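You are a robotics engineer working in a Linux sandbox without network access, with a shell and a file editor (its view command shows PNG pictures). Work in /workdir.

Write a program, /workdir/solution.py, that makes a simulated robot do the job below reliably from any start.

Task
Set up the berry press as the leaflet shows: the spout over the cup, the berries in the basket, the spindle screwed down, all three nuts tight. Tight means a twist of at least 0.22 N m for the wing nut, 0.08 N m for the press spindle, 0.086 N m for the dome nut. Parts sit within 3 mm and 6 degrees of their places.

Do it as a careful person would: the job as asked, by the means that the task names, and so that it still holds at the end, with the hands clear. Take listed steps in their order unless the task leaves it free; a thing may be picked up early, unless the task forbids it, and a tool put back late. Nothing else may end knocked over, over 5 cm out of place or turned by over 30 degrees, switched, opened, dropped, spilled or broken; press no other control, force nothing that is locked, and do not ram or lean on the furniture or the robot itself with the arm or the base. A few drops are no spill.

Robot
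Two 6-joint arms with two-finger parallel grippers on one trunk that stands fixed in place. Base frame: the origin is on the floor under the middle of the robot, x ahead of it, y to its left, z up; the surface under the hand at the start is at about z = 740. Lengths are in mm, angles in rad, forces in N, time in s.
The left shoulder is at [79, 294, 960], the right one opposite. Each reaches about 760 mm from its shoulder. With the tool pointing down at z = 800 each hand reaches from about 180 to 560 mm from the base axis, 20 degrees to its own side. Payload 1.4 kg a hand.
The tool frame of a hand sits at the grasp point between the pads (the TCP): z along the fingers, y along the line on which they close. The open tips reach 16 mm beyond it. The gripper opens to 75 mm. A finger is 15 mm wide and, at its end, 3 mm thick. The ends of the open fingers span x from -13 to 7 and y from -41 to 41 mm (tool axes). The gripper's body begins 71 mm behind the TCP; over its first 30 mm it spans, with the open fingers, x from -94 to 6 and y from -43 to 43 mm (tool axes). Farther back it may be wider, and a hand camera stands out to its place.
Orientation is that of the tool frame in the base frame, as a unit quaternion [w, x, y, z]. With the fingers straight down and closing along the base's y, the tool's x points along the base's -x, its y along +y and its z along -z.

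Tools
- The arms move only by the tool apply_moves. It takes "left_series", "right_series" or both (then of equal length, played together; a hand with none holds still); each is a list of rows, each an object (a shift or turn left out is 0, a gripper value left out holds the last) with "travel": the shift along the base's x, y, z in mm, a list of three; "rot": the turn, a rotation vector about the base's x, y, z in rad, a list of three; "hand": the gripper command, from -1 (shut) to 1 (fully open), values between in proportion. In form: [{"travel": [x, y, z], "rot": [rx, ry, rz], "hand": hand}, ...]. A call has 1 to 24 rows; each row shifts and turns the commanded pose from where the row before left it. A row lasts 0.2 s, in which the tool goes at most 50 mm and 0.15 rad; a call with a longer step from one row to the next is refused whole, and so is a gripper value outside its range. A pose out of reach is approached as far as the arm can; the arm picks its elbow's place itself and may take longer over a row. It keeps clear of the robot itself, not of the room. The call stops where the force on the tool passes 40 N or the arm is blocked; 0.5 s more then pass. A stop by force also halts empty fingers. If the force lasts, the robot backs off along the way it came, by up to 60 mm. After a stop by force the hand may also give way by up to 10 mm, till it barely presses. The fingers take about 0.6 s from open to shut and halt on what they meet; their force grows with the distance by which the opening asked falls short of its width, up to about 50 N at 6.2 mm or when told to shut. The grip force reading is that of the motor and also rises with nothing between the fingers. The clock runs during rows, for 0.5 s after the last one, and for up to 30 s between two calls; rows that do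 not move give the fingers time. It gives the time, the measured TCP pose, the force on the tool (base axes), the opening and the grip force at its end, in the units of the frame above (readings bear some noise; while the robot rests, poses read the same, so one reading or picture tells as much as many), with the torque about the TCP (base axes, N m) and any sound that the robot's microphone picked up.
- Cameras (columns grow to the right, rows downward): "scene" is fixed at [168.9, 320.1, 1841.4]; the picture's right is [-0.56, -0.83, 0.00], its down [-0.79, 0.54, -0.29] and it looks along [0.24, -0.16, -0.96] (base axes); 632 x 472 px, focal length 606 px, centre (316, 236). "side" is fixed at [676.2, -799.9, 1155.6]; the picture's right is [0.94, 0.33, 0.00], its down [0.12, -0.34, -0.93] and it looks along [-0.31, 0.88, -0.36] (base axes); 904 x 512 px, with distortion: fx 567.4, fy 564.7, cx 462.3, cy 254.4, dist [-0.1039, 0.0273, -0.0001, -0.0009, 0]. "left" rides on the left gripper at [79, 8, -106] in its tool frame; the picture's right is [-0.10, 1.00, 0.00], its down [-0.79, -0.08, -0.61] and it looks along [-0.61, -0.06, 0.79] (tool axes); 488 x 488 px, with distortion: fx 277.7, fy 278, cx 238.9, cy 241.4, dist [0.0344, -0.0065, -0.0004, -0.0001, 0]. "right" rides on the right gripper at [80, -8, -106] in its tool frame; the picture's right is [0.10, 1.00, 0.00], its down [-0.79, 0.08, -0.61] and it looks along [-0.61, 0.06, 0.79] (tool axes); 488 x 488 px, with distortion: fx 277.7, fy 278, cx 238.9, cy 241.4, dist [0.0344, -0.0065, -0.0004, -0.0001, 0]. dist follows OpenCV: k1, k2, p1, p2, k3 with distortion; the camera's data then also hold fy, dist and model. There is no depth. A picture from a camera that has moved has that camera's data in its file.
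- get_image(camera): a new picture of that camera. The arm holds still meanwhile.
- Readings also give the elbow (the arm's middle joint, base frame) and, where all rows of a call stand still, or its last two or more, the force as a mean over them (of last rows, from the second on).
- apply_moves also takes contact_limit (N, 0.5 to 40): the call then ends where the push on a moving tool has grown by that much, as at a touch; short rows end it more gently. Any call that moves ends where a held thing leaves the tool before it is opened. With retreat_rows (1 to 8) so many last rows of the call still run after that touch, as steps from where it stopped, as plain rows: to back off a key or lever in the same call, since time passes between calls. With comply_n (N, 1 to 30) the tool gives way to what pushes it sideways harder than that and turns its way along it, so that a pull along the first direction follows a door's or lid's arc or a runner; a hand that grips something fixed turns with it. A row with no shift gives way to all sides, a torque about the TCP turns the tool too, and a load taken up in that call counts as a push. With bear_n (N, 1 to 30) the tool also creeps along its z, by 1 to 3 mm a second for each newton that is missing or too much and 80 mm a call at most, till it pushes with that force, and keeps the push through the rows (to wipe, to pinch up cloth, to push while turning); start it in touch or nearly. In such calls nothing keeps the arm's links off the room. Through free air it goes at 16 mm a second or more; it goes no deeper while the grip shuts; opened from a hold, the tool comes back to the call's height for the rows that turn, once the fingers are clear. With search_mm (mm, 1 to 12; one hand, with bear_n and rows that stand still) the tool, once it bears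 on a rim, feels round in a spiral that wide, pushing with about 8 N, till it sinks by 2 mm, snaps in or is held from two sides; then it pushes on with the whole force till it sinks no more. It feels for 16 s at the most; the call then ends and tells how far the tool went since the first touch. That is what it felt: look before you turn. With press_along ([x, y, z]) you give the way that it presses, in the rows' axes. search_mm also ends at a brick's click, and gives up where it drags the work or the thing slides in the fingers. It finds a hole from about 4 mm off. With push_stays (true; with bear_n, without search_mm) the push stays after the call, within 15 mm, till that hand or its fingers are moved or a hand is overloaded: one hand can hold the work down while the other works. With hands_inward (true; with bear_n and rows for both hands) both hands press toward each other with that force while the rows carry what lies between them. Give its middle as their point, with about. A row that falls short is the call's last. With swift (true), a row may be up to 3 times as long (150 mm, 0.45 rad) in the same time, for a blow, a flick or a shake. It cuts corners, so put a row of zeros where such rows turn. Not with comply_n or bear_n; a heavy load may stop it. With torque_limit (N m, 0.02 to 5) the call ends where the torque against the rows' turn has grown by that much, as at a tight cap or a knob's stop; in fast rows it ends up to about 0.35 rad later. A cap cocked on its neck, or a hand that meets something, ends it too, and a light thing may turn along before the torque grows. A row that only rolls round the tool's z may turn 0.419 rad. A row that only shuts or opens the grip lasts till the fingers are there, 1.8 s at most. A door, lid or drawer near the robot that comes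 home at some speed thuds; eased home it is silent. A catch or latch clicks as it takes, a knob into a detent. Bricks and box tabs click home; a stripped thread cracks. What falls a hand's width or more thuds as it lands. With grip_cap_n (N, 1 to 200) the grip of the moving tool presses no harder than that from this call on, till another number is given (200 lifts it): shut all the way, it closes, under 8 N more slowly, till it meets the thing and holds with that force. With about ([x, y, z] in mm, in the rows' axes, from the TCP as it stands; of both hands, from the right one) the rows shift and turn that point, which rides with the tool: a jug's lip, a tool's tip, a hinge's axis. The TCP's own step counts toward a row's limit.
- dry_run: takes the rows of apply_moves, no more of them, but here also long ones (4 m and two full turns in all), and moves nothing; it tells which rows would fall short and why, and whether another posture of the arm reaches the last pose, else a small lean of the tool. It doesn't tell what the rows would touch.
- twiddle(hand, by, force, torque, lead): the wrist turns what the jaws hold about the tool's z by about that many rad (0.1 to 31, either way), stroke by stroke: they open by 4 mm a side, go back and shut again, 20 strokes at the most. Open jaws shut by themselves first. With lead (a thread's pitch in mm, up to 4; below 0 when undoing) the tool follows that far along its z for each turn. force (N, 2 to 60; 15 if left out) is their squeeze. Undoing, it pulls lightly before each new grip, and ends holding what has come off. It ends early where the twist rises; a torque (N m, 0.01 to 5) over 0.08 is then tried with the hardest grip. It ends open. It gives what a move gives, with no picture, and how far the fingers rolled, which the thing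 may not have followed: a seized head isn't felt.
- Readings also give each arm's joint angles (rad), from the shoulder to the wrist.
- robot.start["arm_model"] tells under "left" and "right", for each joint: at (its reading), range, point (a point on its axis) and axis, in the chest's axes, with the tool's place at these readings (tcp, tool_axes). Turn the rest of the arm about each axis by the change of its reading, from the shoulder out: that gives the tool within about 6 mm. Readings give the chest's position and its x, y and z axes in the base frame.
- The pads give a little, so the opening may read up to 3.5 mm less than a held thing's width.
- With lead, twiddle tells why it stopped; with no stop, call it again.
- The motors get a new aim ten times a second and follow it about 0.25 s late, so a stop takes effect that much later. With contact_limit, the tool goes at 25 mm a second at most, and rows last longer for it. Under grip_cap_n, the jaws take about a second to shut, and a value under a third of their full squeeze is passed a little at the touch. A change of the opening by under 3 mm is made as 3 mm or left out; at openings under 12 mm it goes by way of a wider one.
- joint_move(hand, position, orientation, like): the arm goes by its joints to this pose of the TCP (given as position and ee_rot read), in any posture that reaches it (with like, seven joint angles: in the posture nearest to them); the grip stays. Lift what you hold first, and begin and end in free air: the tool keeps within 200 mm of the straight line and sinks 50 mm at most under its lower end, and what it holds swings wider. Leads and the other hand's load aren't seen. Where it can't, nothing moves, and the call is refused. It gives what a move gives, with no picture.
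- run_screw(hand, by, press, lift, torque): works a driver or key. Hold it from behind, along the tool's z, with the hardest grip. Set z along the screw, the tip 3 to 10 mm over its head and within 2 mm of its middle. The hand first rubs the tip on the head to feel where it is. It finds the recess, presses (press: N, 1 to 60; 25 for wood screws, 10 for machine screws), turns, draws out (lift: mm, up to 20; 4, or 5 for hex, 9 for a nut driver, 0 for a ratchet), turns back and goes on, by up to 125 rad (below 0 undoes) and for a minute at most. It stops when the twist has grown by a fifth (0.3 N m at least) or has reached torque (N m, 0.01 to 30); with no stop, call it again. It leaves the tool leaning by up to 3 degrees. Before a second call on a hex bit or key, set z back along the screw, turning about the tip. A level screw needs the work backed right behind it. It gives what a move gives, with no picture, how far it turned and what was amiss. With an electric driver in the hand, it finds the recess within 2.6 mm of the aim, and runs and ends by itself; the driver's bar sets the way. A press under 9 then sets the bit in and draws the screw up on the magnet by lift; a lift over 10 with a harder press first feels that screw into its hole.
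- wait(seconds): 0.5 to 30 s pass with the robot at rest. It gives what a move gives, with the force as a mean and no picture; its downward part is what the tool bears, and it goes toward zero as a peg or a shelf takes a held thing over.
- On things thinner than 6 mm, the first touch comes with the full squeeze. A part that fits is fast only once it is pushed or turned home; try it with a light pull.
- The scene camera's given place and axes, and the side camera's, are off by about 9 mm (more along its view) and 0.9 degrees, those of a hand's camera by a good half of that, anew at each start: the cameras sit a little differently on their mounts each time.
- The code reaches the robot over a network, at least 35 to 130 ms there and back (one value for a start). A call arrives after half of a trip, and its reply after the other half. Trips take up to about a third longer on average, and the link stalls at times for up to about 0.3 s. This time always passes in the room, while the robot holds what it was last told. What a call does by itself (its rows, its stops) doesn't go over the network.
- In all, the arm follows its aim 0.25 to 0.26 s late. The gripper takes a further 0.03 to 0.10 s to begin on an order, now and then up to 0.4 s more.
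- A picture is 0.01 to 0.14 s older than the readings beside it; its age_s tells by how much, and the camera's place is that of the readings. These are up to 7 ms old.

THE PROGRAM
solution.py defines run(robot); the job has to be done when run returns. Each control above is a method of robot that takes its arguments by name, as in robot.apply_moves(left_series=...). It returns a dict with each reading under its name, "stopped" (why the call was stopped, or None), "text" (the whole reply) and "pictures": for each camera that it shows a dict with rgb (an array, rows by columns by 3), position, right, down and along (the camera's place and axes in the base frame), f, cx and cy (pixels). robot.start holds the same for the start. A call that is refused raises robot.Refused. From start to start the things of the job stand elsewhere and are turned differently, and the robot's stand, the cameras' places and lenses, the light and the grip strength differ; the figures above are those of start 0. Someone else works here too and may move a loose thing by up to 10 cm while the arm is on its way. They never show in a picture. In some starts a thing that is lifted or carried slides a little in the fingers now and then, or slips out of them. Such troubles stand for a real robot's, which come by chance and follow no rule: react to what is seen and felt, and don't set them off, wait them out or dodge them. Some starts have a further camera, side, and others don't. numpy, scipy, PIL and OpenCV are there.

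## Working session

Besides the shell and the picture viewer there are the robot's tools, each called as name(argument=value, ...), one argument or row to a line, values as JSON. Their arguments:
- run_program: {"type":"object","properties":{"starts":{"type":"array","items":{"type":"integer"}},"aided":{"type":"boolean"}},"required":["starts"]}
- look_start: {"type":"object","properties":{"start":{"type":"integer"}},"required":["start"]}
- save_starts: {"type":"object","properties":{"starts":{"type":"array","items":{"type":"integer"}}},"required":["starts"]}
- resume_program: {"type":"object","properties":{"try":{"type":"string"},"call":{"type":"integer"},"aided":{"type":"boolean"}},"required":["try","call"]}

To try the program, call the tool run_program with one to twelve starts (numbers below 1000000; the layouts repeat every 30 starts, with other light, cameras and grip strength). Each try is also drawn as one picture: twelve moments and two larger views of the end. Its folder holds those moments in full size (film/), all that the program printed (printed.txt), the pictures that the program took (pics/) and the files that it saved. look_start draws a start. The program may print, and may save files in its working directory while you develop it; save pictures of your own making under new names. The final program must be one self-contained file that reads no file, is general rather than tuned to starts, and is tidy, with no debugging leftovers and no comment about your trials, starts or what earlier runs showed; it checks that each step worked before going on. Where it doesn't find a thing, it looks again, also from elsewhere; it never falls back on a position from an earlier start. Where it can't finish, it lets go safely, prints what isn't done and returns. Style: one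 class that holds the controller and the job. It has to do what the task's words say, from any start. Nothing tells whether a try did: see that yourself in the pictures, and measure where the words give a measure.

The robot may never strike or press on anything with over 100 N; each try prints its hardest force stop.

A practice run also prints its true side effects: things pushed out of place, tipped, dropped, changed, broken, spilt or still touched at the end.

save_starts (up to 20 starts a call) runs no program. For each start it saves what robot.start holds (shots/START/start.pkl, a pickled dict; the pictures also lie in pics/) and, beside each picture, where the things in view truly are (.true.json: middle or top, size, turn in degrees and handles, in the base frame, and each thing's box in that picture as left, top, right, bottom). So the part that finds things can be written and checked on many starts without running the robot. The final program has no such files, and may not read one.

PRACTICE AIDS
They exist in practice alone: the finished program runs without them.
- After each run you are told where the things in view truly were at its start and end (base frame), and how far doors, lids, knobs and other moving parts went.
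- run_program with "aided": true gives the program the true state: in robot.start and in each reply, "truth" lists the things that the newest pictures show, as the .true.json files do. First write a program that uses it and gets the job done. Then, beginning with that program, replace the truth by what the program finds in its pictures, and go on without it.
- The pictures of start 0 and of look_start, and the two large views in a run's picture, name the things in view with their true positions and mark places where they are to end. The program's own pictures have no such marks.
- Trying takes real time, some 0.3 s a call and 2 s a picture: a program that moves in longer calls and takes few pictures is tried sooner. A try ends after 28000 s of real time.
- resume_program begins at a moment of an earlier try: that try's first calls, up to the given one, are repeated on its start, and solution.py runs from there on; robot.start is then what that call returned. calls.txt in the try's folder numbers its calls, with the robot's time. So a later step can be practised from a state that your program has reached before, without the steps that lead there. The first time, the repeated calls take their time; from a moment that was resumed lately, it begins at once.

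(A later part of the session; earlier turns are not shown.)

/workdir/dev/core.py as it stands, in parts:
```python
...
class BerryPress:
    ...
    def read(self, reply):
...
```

```bash
cd /workdir && cat src/p9*.py src/pa*.py src/pb*.py dev/hooks.py dev/t_a.py dev/t_s.py
```

```text
    # ------------------------------------------------------------ bringing the frame within reach

    def shortfall(self, spots):
        """How far a frame at each of these spots stands beyond where the hands can screw on it."""
        along = np.stack([np.cos(spots[..., 2]), np.sin(spots[..., 2])], -1)
        points = spots[..., None, :2] + along[..., None, :] * [[-POST_X], [0], [POST_X]]
        distances = np.min([norm(points - arm.base[:2], axis=-1) for arm in self.arms], 0)
        return (distances - (437, 475, 437)).max(-1)

    @staticmethod
    def towed(spot, post, heading, length):
        """The spots of a frame whose post at this x is drawn so far this way: it follows like a trailer."""
        hitch = np.array([post, 15.0])
        bend = wrap(spot[2] + np.arctan2(hitch[1], hitch[0]) - heading)
        yaw = spot[2] - bend + 2 * np.arctan(np.tan(bend / 2) * np.exp(-length / 170))
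        x = spot[0] + post * (np.cos(spot[2]) - np.cos(yaw)) + length * np.cos(heading)
        y = spot[1] + post * (np.sin(spot[2]) - np.sin(yaw)) + length * np.sin(heading)
        return np.where(np.abs(bend)[..., None] < 115 * DEG, np.stack([x, y, yaw], -1), np.nan)

    @staticmethod
    def post_hold(arm, point):
        return pinch(np.array([point[0], point[1], TABLE + 108]), arm.bearing(point), 40 * DEG, 9)

    def plan_pulls(self):
        """The cheapest series of pulls that brings the frame within reach, and the parts in its way."""
        loose = [part for part in self.standing([self.frame]) if part.seat is None]
        outlines = [part.footprint(self.pose_of(part)) for part in loose]
        rims, firsts = np.vstack(outlines) @ (1, 1j), np.cumsum([0, *map(len, outlines[:-1])])
        prices = np.array([3 if part.grip else 1e3 for part in loose])
        plate, feet = np.array(BASE_PLATE), np.array([80, -80, 40j, -55j])
        headings, lengths = np.meshgrid(np.arange(0, 2 * PI, 12 * DEG), np.arange(0, 261, 20.0), indexing="ij")
        beam, best = [(0.0, self.frame.spot, np.zeros(len(loose), bool), [])], (np.inf,)
        for _ in range(3):
            options = []
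            for (cost, spot, cleared, pulls), post in product(beam, (-POST_X, POST_X)):
                spots = self.towed(spot, post, headings, lengths)
                middle, turn = spots[..., :2] @ (1, 1j), np.exp(1j * spots[..., 2])
                gaps = np.minimum.reduceat(outside(plate, planar((rims - middle[..., None]) * turn[..., None].conj())), firsts, -1)
                struck = cleared | np.logical_or.accumulate(gaps < np.minimum(gaps[:, :1] - 2, 8 + lengths[..., None] / 10), 1)
                brink = outside(self.area, planar(middle[..., None] + turn[..., None] * feet)).max(-1)
                rear = (middle[..., None] + turn[..., None] * (plate @ (1, 1j))).real.min(-1) - STAND[0]
                able = (brink < np.maximum(brink[:, :1], -2)) & (rear > np.minimum(rear[:, :1] - 1, 45))
                able[:, 0] = True
                shortfall = self.shortfall(spots)
                costs = cost + 1.5 + lengths / 80 + (struck & ~cleared) @ prices
                for arm in self.arms:
                    way = np.abs(middle + turn * post - complex(*arm.base[:2]))
                    within = np.logical_and.accumulate(able & (way > 260) & (way < 615), 1) & (lengths > 30)
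                    hopes = np.where(within, costs + np.maximum(shortfall + 25, 0) / 12, np.inf)
                    for i, k in enumerate(hopes.argmin(1)):
                        pull = Pull(arm, post, headings[i, k], lengths[i, k], spots[i, :k + 1])
                        options.append((hopes[i, k], shortfall[i, k], costs[i, k], spots[i, k], struck[i, k], pulls + [pull]))
            beam = []
            for hope, shortfall, *state in sorted(options, key=lambda option: option[0]):
                if hope > 500 or len(beam) == 25:
                    break
                if self.can_pull(state[3][-1]):
                    beam.append(state)
                    if shortfall < -8 and hope < best[0]:
                        best = hope, state[3], [part for part, hit in zip(loose, state[2]) if hit]
        if len(best) == 1:
            raise Trouble("the frame cannot be brought within reach")
        return best[1:]

    def can_pull(self, pull):
        """Whether the hand and the arm have room at both ends of a pull."""
        for spot in pull.spots[[0, -1]]:
            frame = flat(*spot)
            tool = self.post_hold(pull.arm, apply(frame, (pull.post, 0, 0)))
            seated = [part for part in self.standing() if part.seat is not None]
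            extra = [(self.frame, frame)] + [(part, frame @ part.seat) for part in seated]
            balls = np.vstack([moved_balls(tool, hand_balls(40)), pull.arm.chain(pull.arm.solve(tool))[1]])
            if pull.arm.slack(tool) < 0.05 or self.clearance(balls, [self.frame, *seated], extra).min() < 4:
                return False
        return True

    def draw(self, pull):
        """Takes the frame by a post, eases its weight and draws it along."""
        arm, way, length = pull.arm, rot_z(pull.heading)[:, 0], min(pull.length, 140)
        self.make_way(arm)
        self.travel(arm, shifted(self.post_hold(arm, apply(self.pose_of(self.frame), (pull.post, 0, 0))), 50 * UP), 44)
        post = apply(self.look_at_press(arm)[1], (pull.post, 0, 0))
        start = self.post_hold(arm, post)
        self.land(arm, start, self.straight(arm, arm.tool(), shifted(start, 14 * UP), 15), 4)
        self.fingers(arm, 0)
        force, done = 10 * UP, 0.0
        while 9 < arm.gap < 18 and done < length - 6 and norm(force[:2]) < 24:
            goal = self.post_hold(arm, post + min(done + 15, length + 4) * way)
            self.lean_on(arm, arm.solve(goal), force)
            miss = offset(goal, arm.tool())[:3] * (1, 1, 0)
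            force = force + 0.12 * miss + 0.18 * (miss @ way) * way
            done = offset(self.post_hold(arm, post + done * way), arm.tool())[:3] @ -way + done
            print("   draw %.0f" % done, force, miss, self.force(arm))
        for _ in range(2):
            self.lean_on(arm, arm.q, 0)
        self.fingers(arm, 44)
        self.frame.spot = self.towed(self.frame.spot, pull.post, pull.heading, done)
        self.unsettle(self.frame, 12, 0.15)
        self.slide(arm, shifted(arm.tool(), 50 * UP))
        self.look_at_press(arm)
        if done < 15:
            raise Trouble("the frame does not follow")

    def lean_on(self, arm, q, force):
        """Eases the commands over to those that hold the readings q with this force."""
        if self.send(arm, np.linspace(arm.inverse(arm.command), q + arm.push(q, force), 4)[1:]):
            raise Trouble("the %s arm was stopped: %s" % (arm.name, self.reply["stopped"]))

    def bring_frame(self):
        """Draws the frame within reach, after setting aside what lies in its way."""
        for _ in range(16):
            if self.shortfall(self.frame.spot) < 0:
                return
            pulls, in_way = self.plan_pulls()
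            print("PULLS", self.frame.spot, [(p.arm.name, p.post, round(p.heading / DEG), p.length) for p in pulls], [p.name for p in in_way])
            if in_way:
                rim = self.frame.footprint(pose()) * 1.2 @ (1, 1j)
                self.set_aside(in_way[0], [planar(pull.spots[:, :2] @ [[1], [1j]] + np.exp(1j * pull.spots[:, 2:]) * rim).reshape(-1, 2)
                                           for pull in pulls])
            else:
                self.draw(pulls[0])
        raise Trouble("the frame is still out of reach")

    # ------------------------------------------------------------ finding things

    @staticmethod
    def prospects(cameras, points):
        """How likely each of these hand cameras is to make out a thing at each of the points."""
        rays = points - cameras[:, None, :3, 3]
        x, y, z = np.moveaxis(rays @ cameras[:, :3, :3], -1, 0)
        beside_fingers = (np.abs(x) < 0.72 * z) & (y < -0.12 * z) | (np.abs(x) < 0.15 * z) & (y < 0.35 * z)
        distance = norm(rays, axis=2)
        return (beside_fingers & (y > -0.72 * z)) * np.clip(1.1 - distance / 1000, 0, 1) * np.sqrt(np.abs(rays[..., 2]) / distance)

    def look_for(self, points, chances, eyes, arms=None):
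        """Takes the picture that is likeliest to show a thing that has these chances to be at the points.

        Adds the camera's place to eyes, keeps away from those there, and lowers the chances of what it shows.
        """
        tall = [part for part in self.standing() if part.top > 60]
        lowest = TABLE + (90 if {"frame", "leaflet"} <= {part.name for part in tall} else 240)
        options = []
        for arm in arms or self.arms:
            tools = arm.views[arm.views[:, 2, 3] > lowest]
            cameras = tools @ arm.mount
            shown = self.prospects(cameras, points)
            fresh = np.prod([1 - 0.9 * np.exp(-(norm(cameras[:, :3, 3] - eye, axis=1) / 120) ** 2) for eye in eyes], 0)
            fresh = fresh * np.ones(len(tools)) * (1 - norm(tools[:, :3, 3] - arm.tool()[:3, 3], axis=1) / 3000)
            options += zip(shown @ chances * fresh, fresh, [arm] * len(tools), tools, shown)
        best = (0,)
        for hope, fresh, arm, T, shown in sorted(options, key=lambda option: -option[0]):
            if hope < 1.15 * best[0] or hope == 0:
                break
            if self.room(arm, [arm.solve(T)], 75).min() < 35:
                continue
            eye = apply(T, arm.mount[:3, 3])
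            for part in tall:
                back = inv(self.pose_of(part))
                local = apply(back, points)
                behind = hidden(part.solids, local, apply(back, eye))
                shown = shown * ~(behind & (norm(local, axis=1).max() > part.size))
            best = max(best, (shown @ chances * fresh, arm, T, shown, eye), key=lambda option: option[0])
        if len(best) == 1:
            raise Trouble("no hand can look there")
        _, arm, T, shown, eye = best
        eyes.append(eye)
        chances *= 1 - shown
        self.make_way(arm)
        self.travel(arm, T, 75)
        return arm, self.look(arm)

    # ------------------------------------------------------------ the steps

    def mount(self, part):
        """Does the leaflet's step for one part, and checks it."""
        step = part.step
        if part.name == "yoke" or not self.parts["yoke"].seat is not None and min(
                costs.min() for costs, _ in self.end_holds(part).values()) > 3.4:
            self.bring_frame()
        arm, yaw = self.fetch(part)
        grasp = inv(arm.load_pose)
        if part.kind in THREADS:
            yaw = self.room_to_catch(arm, yaw)
        for _ in range(3):
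            self.work_in(arm, yaw)
            yaw = yaw_of(inv(self.pose_of(self.frame)) @ self.pose_of(part))
            grasp, seat = inv(arm.load_pose), self.seat_for(part) @ pose(rot_z(yaw))
            self.let_go(arm, 9 if part.kind not in THREADS else 14, 40)
            part.seat = shifted(seat, step.release * UP) if part.kind in THREADS else seat
            if part.kind in THREADS:
                return self.screw_down(part)
            miss = np.zeros(5) if part.kind == "berries" else self.inspect(arm, part)
            if miss is None:
                raise Trouble("the %s is not seen in its place" % part.name)
            if norm(miss[:2]) < step.play + 1.2 and miss[2] < 2.5 and np.abs(miss[3:]).max() < 4 * DEG:
                part.seat = pose(seat[:3, :3], (*part.seat[:2, 3], seat[2, 3]))
                return
            T = self.pose_of(self.frame) @ pose(rot_z(yaw_of(part.seat)), part.seat[:3, 3])
            self.fingers(arm, part.grip.open)
            self.land(arm, T @ grasp, self.straight(arm, arm.tool(), shifted(T @ grasp, 14 * UP), 15))
            self.pick_up(arm, part, part.grip, T, grasp)
            yaw = np.round(yaw * part.turns / (2 * PI)) * 2 * PI / part.turns
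        raise Trouble("the %s does not sit right" % part.name)

    def recover(self, part):
        """Frees the hands after trouble, and finds out where the part is."""
        for arm in self.arms:
            arm.command = arm.forward(arm.q)
            self.resync(arm)
            if arm.load is not None and not arm.grip.fits(arm.gap):
                print("LOST", arm.load.name, arm.gap, arm.tool()[:3, 3])
                arm.load.spot, arm.load = np.array([*self.pose_of(arm.load)[:2, 3], 0]), None
            if arm.load is not None:
                raise Trouble("still holding")
            self.fingers(arm, min(arm.gap + 20, 75))
            self.slide(arm, shifted(arm.tool(), 25 * UP))
        if part.seat is None:
            self.find_again(part)

import sys, pickle, time, os, traceback
ORDER = list(STEPS)
np.set_printoptions(precision=2, suppress=True, linewidth=200)
sys.stdout = open('out.txt', 'w', buffering=1)
NAMES = {'berry press frame': 'frame', 'enamel juice cup': 'cup', 'spouted juice pan': 'pan', 'grooved drain disc': 'disc',
         'perforated press basket': 'basket', 'muslin berry parcel': 'berries', 'pressing plate': 'plate', 'press yoke': 'yoke',
         'cross handle': 'handle', 'wing nut': 'wing', 'press spindle': 'spindle', 'dome nut': 'dome', 'spindle holder': 'holder', 'leaflet': 'leaflet'}
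def truth_spots(things):
    out = {}
    for t in things:
        k = NAMES.get(t['name'], t['name']); c = np.array(t['centre']); R = rot_z(t['yaw'] * DEG)
        if k == 'wing': k = 'wing 2' if 'wing 1' in out else 'wing 1'
        p = c + R @ [0, {'frame': 34, 'pan': 16}.get(k, 0), 0]
        out[k] = np.array([p[0], p[1], (t['yaw'] - 90 * (k == 'spindle')) * DEG])
    return out
class Counting:
    def __init__(s, robot): s.r = robot; s.n = 0; s.start = robot.start; s.Refused = robot.Refused; s.log = []; s.truth = robot.start.get('truth'); s.t = 0
    def __getattr__(s, k):
        f = getattr(s.r, k)
        def g(**kw):
            r = f(**kw); s.n += 1
            if 'truth' in r and r['truth']: s.truth = r['truth']
            s.t = r.get('time_s', s.t)
            with open('calls.pkl', 'ab') as fh: pickle.dump((s.n, k, kw, {a: b for a, b in r.items() if a != 'pictures'}), fh)
            if r.get('stopped'): print('   !! call', s.n, k, 'stopped:', r['stopped'])
            snd = [l for l in r.get('text', '').split('\n') if 'sound' in l or 'heard' in l]
            if snd: print('   !! call', s.n, snd)
            return r
        return g
def overlay(view, items, name, sc=2):
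    im = cv2.resize(view.rgb[:, :, ::-1], None, fx=sc, fy=sc, interpolation=cv2.INTER_CUBIC)
    for px, col in zip(items, [(0, 255, 0), (255, 255, 0), (255, 0, 255), (0, 255, 255)] * 5):
        for u, v in px:
            cv2.circle(im, (int(((u + .5) * sc - .5) * 16), int(((v + .5) * sc - .5) * 16)), 9, col, -1, cv2.LINE_AA, 4)
    os.makedirs('ov', exist_ok=True); cv2.imwrite('ov/%s.jpg' % name, im, [1, 88])
def show(x): return np.r_[x[:3], np.array(x[3:]) / DEG].round(2)
def _true_rel(j, part, T):
    if not j.robot.truth or part.spot is not None: return ''
    th = [t for t in j.robot.truth if NAMES.get(t['name']) == part.kind]; F = truth_spots(j.robot.truth).get('frame')
    if not th or F is None or getattr(j, '_seen', None) is None: return ''
    mid = {'pan': (0, -16, 10)}.get(part.kind, (0, 0, part.points[:, 2].max() / 2))
    mine = apply(inv(j._seen) @ T, mid); t = min(th, key=lambda t: norm(apply(inv(flat(*F)), t['centre']) - mine))
    return 'ERR %s tilt %s' % (j._seen[:3, :3] @ (mine - apply(inv(flat(F[0], F[1], F[2] + wrap(yaw_of(j._seen) - F[2]).clip(-0.009, 0.009))), t['centre'])), t['tilt'])
_lap = BerryPress.look_at_press
def _lap2(j, arm, name=None):
    j._seen = None; v, j._seen = _lap(j, arm, name); return v, j._seen
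BerryPress.look_at_press = _lap2
def _note(j, view, part, T, others, share, x, chi):
    if not hasattr(view, 'tag'): view.tag = '%04d' % j.robot.n; view.items = []
    view.items.append(view.samples(part.solids, T, others)[1]); overlay(view, view.items, view.tag)
    print('   see', view.tag, part.name, 'share %.2f chi %.1f' % (share, chi), show(x), _true_rel(j, part, T))
    os.makedirs('fits', exist_ok=True)
    with open('fits/%s.pkl' % view.tag, 'ab') as f:
        pickle.dump(dict(part=part.name, T=T, cam=view.T, share=share, tools=[(a.name, a.tool(), a.gap, a.load and a.load.name) for a in j.arms],
                         others={p.name: j.pose_of(p) for p in j.parts.values()}, seated=[p.name for p in j.parts.values() if p.seat is not None]), f)
BerryPress.note = _note
def save_state(j, name, **extra):
    d = {k: v for k, v in vars(j).items() if not callable(v) and k not in ('robot', 'reply', 'parts', 'arms', 'left', 'right', 'frame')}
    parts = {k: {a: v for a, v in vars(p).items() if a not in ('solids', 'grip', 'grips', 'cloud', 'grasps', 'size', 'points', 'step', 'enough')} for k, p in j.parts.items()}
    class P(pickle.Pickler):
        def persistent_id(s, o): return o.name if isinstance(o, (Arm, Part)) else [(p.name, p.grips.index(o)) for p in j.parts.values() if o in p.grips][0] if isinstance(o, Grip) else None
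    os.makedirs('ck', exist_ok=True)
    with open('ck/%s.pkl' % name, 'wb') as f: P(f).dump((d, [dict(vars(a)) for a in j.arms], parts, extra, j.robot.n))
    print('CHECKPOINT', name, 'call', j.robot.n, 't', j.robot.t)
def load_state(j, run, name):
    import glob
    class U(pickle.Unpickler):
        def persistent_load(s, k): return j.parts[k[0]].grips[k[1]] if isinstance(k, tuple) else j.left if k == 'left' else j.right if k == 'right' else j.parts[k]
    d, arms, parts, extra, n = U(open(sorted(glob.glob('/workdir/runs/%s*/ck/%s.pkl' % (run, name)))[0], 'rb')).load()
    vars(j).update(d); j.robot.n = n
    for a, v in zip(j.arms, arms): vars(a).update(v)
    for k, v in parts.items(): vars(j.parts[k]).update({a: b for a, b in v.items() if a != 'grip'})
    return extra
def true_of(j, *names, cam='scene'):
    j.robot.get_image(camera=cam)
    for t in j.robot.truth:
        if NAMES.get(t['name']) in names: print('   TRUE', {k: v for k, v in t.items() if k not in ('box', 'size')})
def aided_start(j):
    things = list(j.robot.start['truth'])
    for a in sorted(j.arms, key=lambda a: -a.side * a.tool()[1, 3]): j.travel(a, j.home(a))
    for cam in ('scene', 'left', 'right'):
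        j.robot.get_image(camera=cam)
        things += [t for t in j.robot.truth if not any(t['name'] == u['name'] and norm(np.subtract(t['centre'], u['centre'])) < 5 for u in things)]
    print('unseen', [k for k in j.parts if k not in truth_spots(things)])
    for k, s in truth_spots(things).items():
        p = j.parts[k]; p.spot = s + np.r_[np.random.normal(0, 4, 2), 0]; j.unsettle(p, 8, 0.04 if k == 'frame' else 1.3 if k == 'spindle' else 0.1)
    j.area = np.vstack([p.footprint(j.pose_of(p)) for p in j.standing()])
    for arm in j.arms:
        pics = [(j.robot.start['pictures'][arm.name], 75)]; m = arm.mount
        j.fingers(arm, 30); pics.append((j.robot.get_image(camera=arm.name)['pictures'][arm.name], 30)); j.fingers(arm, 75)
        print('mount', j.fit_mount(arm, pics), show(offset(arm.mount, m)))
def _find_again(j, part):
    for a in j.arms: j.travel(a, j.home(a))
    j.robot.get_image(camera='scene')
    c = [s for k, s in truth_spots(j.robot.truth).items() if k.split()[0] == part.kind]
    if c: part.spot = min(c, key=lambda s: norm(s[:2] - part.spot[:2])); print('   MOVED', part.name, part.spot)
    j.unsettle(part, 8, 0.1)
if not hasattr(BerryPress, 'find_again'): BerryPress.find_again = _find_again

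def tr(j, arm, name):
    j.robot.get_image(camera=arm.name)
    P = j.pose_of(j.parts[name])
    print('      believed', P[:3, 3], 'lean %.1f' % (lean_of(P) / DEG), [(t['centre'], t['yaw'], t['tilt'], t['foot_top_z']) for t in j.robot.truth if NAMES.get(t['name']) == name.split()[0]])
def calibrate(j):
    F = j.frame
    for arm in j.arms:
        j.make_way(arm); p = j.pose_of(F)[:3, 3]; b = arm.bearing(p)
        for r, t, h in ((60, 15, 0), (90, 15, 45), (90, 15, -45)):
            d = min(arm.distance(p) - r, 390)
            T = pose(aim(b + h * DEG, t * DEG), arm.base + d * rot_z(b)[:, 0] + 15 * UP)
            if arm.slack(T) < 0.02: print('no reach'); continue
            j.travel(arm, T); j.sight(arm, j.look(arm), F)
        print(arm.errors / DEG, F.spot)
def steps(j, names):
    for name in names:
        part = j.parts[name]
        for attempt in range(4):
            try:
                j.mount(part); break
            except Trouble as t:
                print('TROUBLE', t, 'call', j.robot.n); j.recover(part)
        else:
            print('GAVE UP', name); return
        save_state(j, name + '_done')
    for a in j.arms: j.travel(a, j.home(a))
    print('ALL DONE')
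def run(robot):
    robot = Counting(robot); j = BerryPress(robot)
    try:
        aided_start(j)
        calibrate(j)
        save_state(j, 'cal')
        steps(j, ORDER)
    except Exception:
        print('CRASH', traceback.format_exc())

def run(robot):
    robot = Counting(robot); j = BerryPress(robot); data = []
    def keep(view, kind, arm=None):
        data.append(dict(kind=kind, rgb=view.rgb, T=view.T, focal=view.focal, centre=view.centre, dist=view.dist, truth=robot.truth, table=j.table,
                         tool=arm and arm.tool(), gap=arm and arm.gap, arm=arm and arm.name, q=[a.q + a.error(a.q) for a in j.arms]))
    try:
        aided_start(j)
        print('table', j.table[:2, 3], yaw_of(j.table), [j.home(a)[:3, 3] for a in j.arms])
        keep(View(robot.get_image(camera='scene')['pictures']['scene']), 'scene')
        if j.parts['leaflet'].spot is None:
            j.parts['leaflet'].spot = np.array([*apply(j.table, (180, 230, 0))[:2], yaw_of(j.table) - PI / 2])
        F = j.frame
        for arm in j.arms:
            eyes = []
            for k in range(3):
                pts = apply(j.pose_of(F), [(-80, 0, 160), (80, 0, 160), (-80, 0, 20), (80, 0, 20), (0, -90, 15), (0, 0, 55)])
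                a, view = j.look_for(pts, np.ones(6), eyes, [arm])
                j.sight(arm, view, F); keep(view, 'cal', arm); print('cal', arm.name, arm.q)
            print(arm.errors / DEG, F.spot)
        pts = grid_of(shifted(j.table, 12 * UP), 285, 570, 30).reshape(-1, 3)
        ch = 1.0 * (j.clearance(np.c_[pts, np.zeros(len(pts))], [p for p in j.standing() if p.name not in ('frame', 'leaflet')]) > 5)
        ch *= np.clip((760 - np.min([norm(pts[:, :2] - a.base[:2], axis=1) for a in j.arms], 0)) / 100, 0.05, 1); tot = ch.sum(); eyes = []
        for k in range(9):
            arm, view = j.look_for(pts, ch, eyes)
            print('view', arm.name, view.T[:3, 3], robot.t, ch.sum() / tot)
            keep(view, 'sweep', arm)
        for p in j.standing():
            if p.name in ('spindle', 'dome', 'wing 1', 'basket'):
                arm, view = j.look_for(j.pose_of(p)[:3, 3] + disc_of_shifts(30, 15) + 12 * UP, np.ones(13), [])
                keep(view, 'close', arm)
    except Exception:
        print('CRASH', traceback.format_exc())
    pickle.dump(dict(views=data, spots={p.name: p.spot for p in j.standing()}), open('survey.pkl', 'wb'))
```

```bash
cd /workdir && cat tmp/t4.py tmp/t5.py tmp/sv.py tmp/dry.py dev/build.py dev/ovs.py
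```

```text
exec(open('/workdir/tmp/sv.py').read())
def blobs(view, grid, contrast, part, others):
    scale = max(0.45 * min(part.radius, 25 + 0.25 * part.radius), 4) / 3
    alike = likeness(contrast, part.tint).astype(np.float32)
    response = cv2.GaussianBlur(alike, (0, 0), scale) - 0.8 * cv2.GaussianBlur(alike, (0, 0), 2.5 * scale)
    peaks = (response == cv2.dilate(response, np.ones((int(5 * scale) | 1,) * 2))) & (response > 0.1)
    points, r = grid[peaks][np.argsort(-response[peaks])], np.sort(response[peaks])[::-1]
    ok = ~view.behind([*view.blockers, *others], points)
    eye = view.T[:3, 3]
    return (eye + (points[ok] - eye) * (1 - 0.4 * part.top / (eye[2] - TABLE)))[:4], r[ok]
def match(view, part, p, others):
    grain = norm(p - view.T[:3, 3]) / view.focal[0]
    step = max(part.radius / 20, 1.2, grain)
    yaws = np.arange(0, 2 * PI / part.yaws, min(2 * step / part.radius, 0.25)) if part.yaws < 24 else [0]
    coarse = view.coarser(max(step / grain / 1.3, 1))
    found = coarse.search(part.solids, [flat(*p[:2], y) @ part.rest for y in yaws], disc_of_shifts(0.6 * part.radius + 8, step), others, 100)
    if not found: return None
    T = found[0][1]; cov = np.diag([5, 5, 3, .01, .01, .1 if part.yaws < 24 else .001]) ** 2
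    T1 = coarse.fit(part.solids, T, T, cov, others, (2, 1.5, 1))[0]
    T, _, share = view.fit(part.solids, T1, T, cov, others)
    return T, share, found[0][0], grain
rec=[]
half=int(sys.argv[1])
for run in RUNS[half::2]:
  for i,v in enumerate(load(run)):
    t0=time.time()
    if not (v.kind=='scene' or i in (2,7,8,9,11,13,16,17,18,19)): continue
    G=grid_of(v.table,330,610,3); C=contrasts(v.tints(G))
    for k,p in PARTS.items():
        big=[(PARTS[a].solids,flat(*s)) for a,s in v.all if a in('frame','leaflet')]
        if k in ('frame','leaflet'):
            if v.kind!='scene' and i%5: continue
            big=[]
        for n,(pt,r) in enumerate(zip(*blobs(v,G,C,p,big))):
            m=match(v,p,pt,big)
            if m is None: continue
            T,share,score,grain=m; f=v.judge(p,T,big)
            if f is None: continue
            S=T@inv(p.rest)
            d,a,s=min(((norm(S[:2,3]-s[:2]),a,s) for a,s in v.all),key=lambda x:x[0])
            rec.append(dict(run=run[-11:],i=i,kind=k,view=v.kind,n=n,resp=r,share=share,score=score,res=grain,f=f,T=T,d=d,near=a,dyaw=wrap(yaw_of(S)-s[2],2*PI/p.yaws),spot=S[:2,3]))
    print(run[-11:],i,v.kind,round(time.time()-t0,1),len(rec),flush=True)
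  pickle.dump(rec,open('/workdir/tmp/cand%d.pkl'%half,'wb'))
import pickle,numpy as np
np.set_printoptions(precision=2,suppress=True,linewidth=200)
rec=sum([pickle.load(open('/workdir/tmp/cand%d.pkl'%h,'rb')) for h in (0,1)],[])
for r in rec: r['ok']=r['near']==r['kind'] and r['d']<(35 if r['view']=='scene' else 20) and (abs(r['dyaw'])<0.25 or r['kind']=='spindle')
if __name__=='__main__':
  print('resp n share stray fill spill wood vis')
  for k in sorted(set(r['kind'] for r in rec)):
    for ok in (True,False):
        R=[r for r in rec if r['kind']==k and r['ok']==ok]
        if not R: continue
        X=np.array([[r['resp'],r['n'],r['share'],*r['f']] for r in R])
        print('%8s %5s %3d'%(k,ok,len(R)),*[np.percentile(X[:,i],[5,50,95]) for i in range(7)])
exec(open('/workdir/tmp/dry.py').read())
import glob
def load(run):
    d=pickle.load(open(run+'/survey.pkl','rb')); out=[]
    allth={}
    for v in d['views']:
        for t in v['truth']: allth[t['name'],tuple(np.round(np.array(t['centre'])/8))]=t
    for v in d['views']:
        T=v['T']; w=View(dict(right=T[:3,0],down=T[:3,1],along=T[:3,2],position=T[:3,3],f=v['focal'][0],fy=v['focal'][1],cx=v['centre'][0],cy=v['centre'][1],dist=v['dist'],rgb=v['rgb']),T)
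        if v['arm']: w.blockers=[(finger_solids(v['gap'],1.2)+[RAIL],v['tool'])]
        w.kind,w.table,w.arm,w.tool=v['kind'],v['table'],v['arm'],v['tool']
        w.truth=[(k.split()[0],s) for k,s in truth_spots(v['truth']).items()]
        w.all=[(k.split()[0],s) for t in allth.values() for k,s in truth_spots([t]).items()]
        out.append(w)
    return out
RUNS=sorted(glob.glob('/workdir/runs/*/survey.pkl')); RUNS=[r[:-11] for r in RUNS]
PARTS={k:Part(k,None) for k in SOLIDS}
import sys,pickle,time; sys.path.insert(0,'/workdir/dev'); sys.path.insert(0,'/workdir/tmp')
import os; os.makedirs('/workdir/tmp/w',exist_ok=True); os.chdir('/workdir/tmp/w')
out=sys.stdout
exec(open('/workdir/dev/core.py').read()); exec(open('/workdir/dev/hooks.py').read()); sys.stdout=out
from lay import truth
class Fake:
    def __init__(s,st): s.start=pickle.load(open('/workdir/shots/%d/start.pkl'%st,'rb')); s.n=0; s.t=0
def world(st):
    j=BerryPress(Fake(st))
    for k,s in truth_spots(truth(st)).items(): j.parts[k].spot=s
    j.area=np.vstack([p.footprint(j.pose_of(p)) for p in j.standing()])
    return j
import glob,sys
src=''.join(open(f).read() for f in sorted(glob.glob('/workdir/src/p*.py')))
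open('/workdir/dev/core.py','w').write(src)
if len(sys.argv)>1 and sys.argv[1]=='final':
    open('/workdir/solution.py','w').write(src)
elif len(sys.argv)>1:
    open('/workdir/solution.py','w').write(src+'\n'+open('/workdir/dev/hooks.py').read()+'\n'+open(sys.argv[1]).read())
import sys,cv2,numpy as np,glob
# usage: ovs.py run tags... [crop=y0,y1,x0,x1] [cols=n] [sc=]
a=sys.argv[1:]; o=dict(x.split('=') for x in a if '=' in x); a=[x for x in a if '=' not in x]
run=glob.glob('/workdir/runs/%s*'%a[0])[0]; crop=eval(o.get('crop','0,976,0,976')); cols=int(o.get('cols',2)); sc=float(o.get('sc',1))
ims=[]
for t in a[1:]:
    if t[0]=='r':
        im=cv2.imread(sorted(glob.glob(run+'/pics/%03d_*.png'%int(t[1:])))[0]); im=cv2.resize(im,None,fx=2,fy=2,interpolation=cv2.INTER_CUBIC)
    else: im=cv2.imread(run+'/ov/%04d.jpg'%int(t))
    im=cv2.resize(im[crop[0]:crop[1],crop[2]:crop[3]],None,fx=sc,fy=sc,interpolation=cv2.INTER_AREA if sc<1 else cv2.INTER_CUBIC)
    cv2.putText(im,t,(5,20),0,0.7,(255,255,255),2); ims.append(im)
while len(ims)%cols: ims.append(np.zeros_like(ims[0]))
cv2.imwrite('/workdir/tmp/a.jpg',np.vstack([np.hstack(ims[i:i+cols]) for i in range(0,len(ims),cols)]),[1,88])
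```

```bash
cd /workdir && python3 tmp/t5.py; cat > tmp/t6.py <<'E'
exec(open('/workdir/tmp/t5.py').read().split("if __name__")[0])
from scipy.optimize import minimize
def feats(r):
    stray,fill,spill,wood,vis=r['f']
    return [1,r['share'],min(stray,6),fill,min(spill,1),wood,r['score'],r['resp'],vis,np.log(r['res'])]
X=np.array([feats(r) for r in rec]); y=np.array([r['ok'] for r in rec],float); print(len(y),y.sum())
def fit(X,y,l=0.05):
    f=lambda w:(np.logaddexp(0,X@w)-y*(X@w)).sum()+l*w[1:]@w[1:]
    return minimize(f,np.zeros(X.shape[1]),method='BFGS')
r=fit(X,y); print(r.x,r.fun)
kinds=sorted(set(r['kind'] for r in rec))
K=np.array([[r['kind']==k for k in kinds] for r in rec],float)
for cols in ([0,1,2,3,4,5],[0,1,2,3,4,5,9],list(range(10))):
    r=fit(X[:,cols],y); print(cols,r.x,r.fun)
    r=fit(np.c_[X[:,cols],K],y); print('  +k',r.x[:len(cols)],dict(zip(kinds,r.x[len(cols):].round(1))),r.fun)
E
python3 tmp/t6.py
```

```text
resp n share stray fill spill wood vis
  basket  True  27 [0.29 0.44 0.5 ] [0. 1. 3.] [0.5  0.75 0.82] [0.82 1.33 2.95] [0.26 0.39 0.52] [0.08 0.2  0.45] [0.65 0.83 0.89]
  basket False 587 [0.15 0.36 0.47] [0. 1. 3.] [0.04 0.16 0.38] [0.82 2.32 6.53] [0.08 0.27 0.64] [0.04 0.12 0.43] [0.26 0.65 0.91]
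 berries  True  57 [0.47 0.53 0.59] [0.  0.  1.2] [0.39 0.59 0.73] [0.32 1.01 2.14] [0.83 0.94 0.95] [0.13 0.2  0.26] [0.63 0.74 0.82]
 berries False 519 [0.11 0.42 0.51] [0. 1. 3.] [0.1  0.32 0.55] [2.48 5.05 8.48] [0.04 0.33 0.8 ] [0.01 0.13 0.39] [0.27 0.65 0.86]
     cup  True  52 [0.46 0.54 0.61] [0. 0. 2.] [0.52 0.73 0.79] [0.17 0.67 1.51] [0.75 0.92 0.96] [0.06 0.15 0.25] [0.73 0.82 0.87]
     cup False 558 [0.3  0.47 0.57] [0.  1.5 3. ] [0.06 0.22 0.49] [1.16 2.93 4.96] [0.11 0.52 0.91] [0.03 0.3  0.78] [0.26 0.59 0.89]
    disc  True  46 [0.39 0.52 0.58] [0.   0.   1.75] [0.41 0.71 0.77] [0.21 1.04 1.87] [0.44 0.74 0.88] [0.05 0.1  0.2 ] [0.87 0.93 0.95]
    disc False 620 [0.14 0.25 0.46] [0. 2. 3.] [0.09 0.22 0.45] [1.25 3.21 9.69] [0.04 0.12 0.68] [0.03 0.08 0.59] [0.43 0.76 0.95]
    dome  True  68 [0.45 0.51 0.54] [0. 0. 3.] [0.62 0.74 0.83] [0.29 1.3  2.41] [0.71 0.84 0.92] [0.05 0.11 0.28] [0.87 0.92 0.95]
    dome False 600 [0.25 0.44 0.52] [0. 2. 3.] [0.11 0.39 0.72] [0.54 4.67 8.98] [0.01 0.46 0.87] [0.01 0.37 1.47] [0.29 0.68 0.93]
   frame  True  32 [0.43 0.45 0.46] [0. 1. 2.] [0.68 0.74 0.77] [0.76 1.11 4.35] [0.76 0.94 0.94] [0.02 0.04 0.07] [0.72 0.83 0.86]
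   frame False  32 [0.27 0.35 0.44] [1.  2.5 3. ] [0.17 0.3  0.56] [ 1.55  8.32 10.63] [0.06 0.14 0.88] [0.01 0.04 0.13] [0.21 0.48 0.88]
  handle  True  65 [0.27 0.45 0.49] [0. 0. 2.] [0.67 0.81 0.89] [0.34 1.22 3.37] [0.66 0.83 0.9 ] [0.06 0.17 0.29] [0.86 0.9  0.93]
  handle False 505 [0.14 0.34 0.51] [0. 1. 3.] [0.15 0.26 0.46] [3.43 5.61 7.44] [0.05 0.28 0.6 ] [0.09 0.49 1.21] [0.32 0.56 0.88]
  holder  True  76 [0.41 0.49 0.53] [0. 0. 0.] [0.73 0.87 0.92] [0.34 0.99 4.73] [0.65 0.82 0.86] [0.01 0.02 0.08] [0.8  0.9  0.94]
  holder False 455 [0.12 0.23 0.42] [0. 1. 3.] [0.13 0.27 0.54] [3.36 6.89 9.01] [0.01 0.16 0.53] [0.   0.05 0.3 ] [0.37 0.74 0.92]
 leaflet  True  21 [0.33 0.39 0.42] [0. 0. 2.] [0.34 0.55 0.65] [0.99 1.37 1.74] [0.76 0.8  0.82] [0.09 0.15 0.21] [0.38 0.45 0.73]
 leaflet False  43 [0.25 0.33 0.4 ] [0. 2. 3.] [0.15 0.24 0.44] [1.77 3.71 8.74] [0.05 0.24 0.71] [0.06 0.14 0.26] [0.28 0.44 0.65]
     pan  True  41 [0.48 0.57 0.58] [0. 0. 1.] [0.51 0.64 0.74] [0.18 1.28 2.96] [0.74 0.87 0.92] [0.05 0.08 0.21] [0.72 0.86 0.89]
     pan False 475 [0.19 0.45 0.56] [0. 1. 3.] [0.11 0.22 0.58] [0.9  3.15 5.17] [0.07 0.4  0.83] [0.01 0.17 0.5 ] [0.28 0.63 0.92]
   plate  True  63 [0.45 0.57 0.61] [0. 0. 2.] [0.6  0.71 0.88] [0.64 1.69 2.77] [0.62 0.82 0.92] [0.02 0.06 0.19] [0.73 0.91 0.95]
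   plate False 536 [0.25 0.46 0.57] [0. 2. 3.] [0.11 0.22 0.5 ] [0.42 2.55 5.05] [0.08 0.65 0.94] [0.04 0.43 0.92] [0.22 0.53 0.89]
 spindle  True  32 [0.23 0.34 0.51] [0. 1. 3.] [0.38 0.5  0.73] [0.35 1.03 2.31] [0.48 0.68 0.78] [0.13 0.24 0.43] [0.76 0.88 0.94]
 spindle False 542 [0.18 0.45 0.52] [0. 1. 3.] [0.16 0.29 0.47] [0.8  2.41 4.33] [0.1  0.56 0.9 ] [0.15 0.87 1.58] [0.27 0.54 0.83]
    wing  True 106 [0.35 0.43 0.52] [0.   1.   2.75] [0.61 0.73 0.79] [0.32 1.27 3.2 ] [0.68 0.83 0.9 ] [0.07 0.13 0.29] [0.87 0.91 0.93]
    wing False 523 [0.13 0.36 0.49] [0. 2. 3.] [0.14 0.33 0.59] [ 0.9   5.44 10.54] [0.01 0.29 0.78] [0.02 0.29 2.03] [0.32 0.65 0.92]
    yoke  True 121 [0.3  0.35 0.43] [0. 1. 2.] [0.52 0.84 0.89] [0.61 1.41 2.91] [0.6  0.76 0.81] [0.07 0.13 0.29] [0.67 0.8  0.84]
    yoke False 236 [0.11 0.23 0.43] [0. 1. 3.] [0.11 0.28 0.68] [1.58 7.53 9.42] [0.   0.1  0.73] [0.02 0.13 0.52] [0.36 0.69 0.86]
7038 807.0
[-6.92  8.15 -0.48  4.08 -4.05  0.54  4.01 -6.23  1.41 -0.28] 685.2747630960049
[0, 1, 2, 3, 4, 5] [-6.99  9.4  -0.48  2.63 -3.78  0.71] 724.4843310840605
  +k [-12.59  10.02  -0.34   4.73  -2.51   5.25] {'basket': np.float64(1.2), 'berries': np.float64(0.2), 'cup': np.float64(-0.9), 'disc': np.float64(0.2), 'dome': np.float64(-2.1), 'frame': np.float64(0.6), 'handle': np.float64(-0.8), 'holder': np.float64(-1.2), 'leaflet': np.float64(4.2), 'pan': np.float64(-1.2), 'plate': np.float64(-1.2), 'spindle': np.float64(1.5), 'wing': np.float64(-0.9), 'yoke': np.float64(0.4)} 622.5561922959288
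[0, 1, 2, 3, 4, 5, 9] [-5.91 10.16 -0.49  2.4  -4.11 -0.21 -0.91] 712.1029390450966
  +k [-11.09  11.14  -0.34   4.4   -2.82   3.77  -1.1 ] {'basket': np.float64(1.2), 'berries': np.float64(0.2), 'cup': np.float64(-0.9), 'disc': np.float64(0.3), 'dome': np.float64(-2.1), 'frame': np.float64(0.9), 'handle': np.float64(-0.9), 'holder': np.float64(-1.4), 'leaflet': np.float64(4.2), 'pan': np.float64(-1.1), 'plate': np.float64(-1.1), 'spindle': np.float64(1.5), 'wing': np.float64(-0.9), 'yoke': np.float64(0.3)} 607.0199496255881
[0, 1, 2, 3, 4, 5, 6, 7, 8, 9] [-6.92  8.15 -0.48  4.08 -4.05  0.54  4.01 -6.23  1.41 -0.28] 685.2747630959922
  +k [-12.29   9.76  -0.31   5.01  -2.82   3.95   2.81  -2.29   1.23  -0.78] {'basket': np.float64(1.3), 'berries': np.float64(0.2), 'cup': np.float64(-1.0), 'disc': np.float64(0.4), 'dome': np.float64(-2.1), 'frame': np.float64(1.0), 'handle': np.float64(-1.0), 'holder': np.float64(-1.3), 'leaflet': np.float64(3.9), 'pan': np.float64(-1.0), 'plate': np.float64(-1.1), 'spindle': np.float64(1.4), 'wing': np.float64(-0.9), 'yoke': np.float64(0.2)} 599.2989376086249
```

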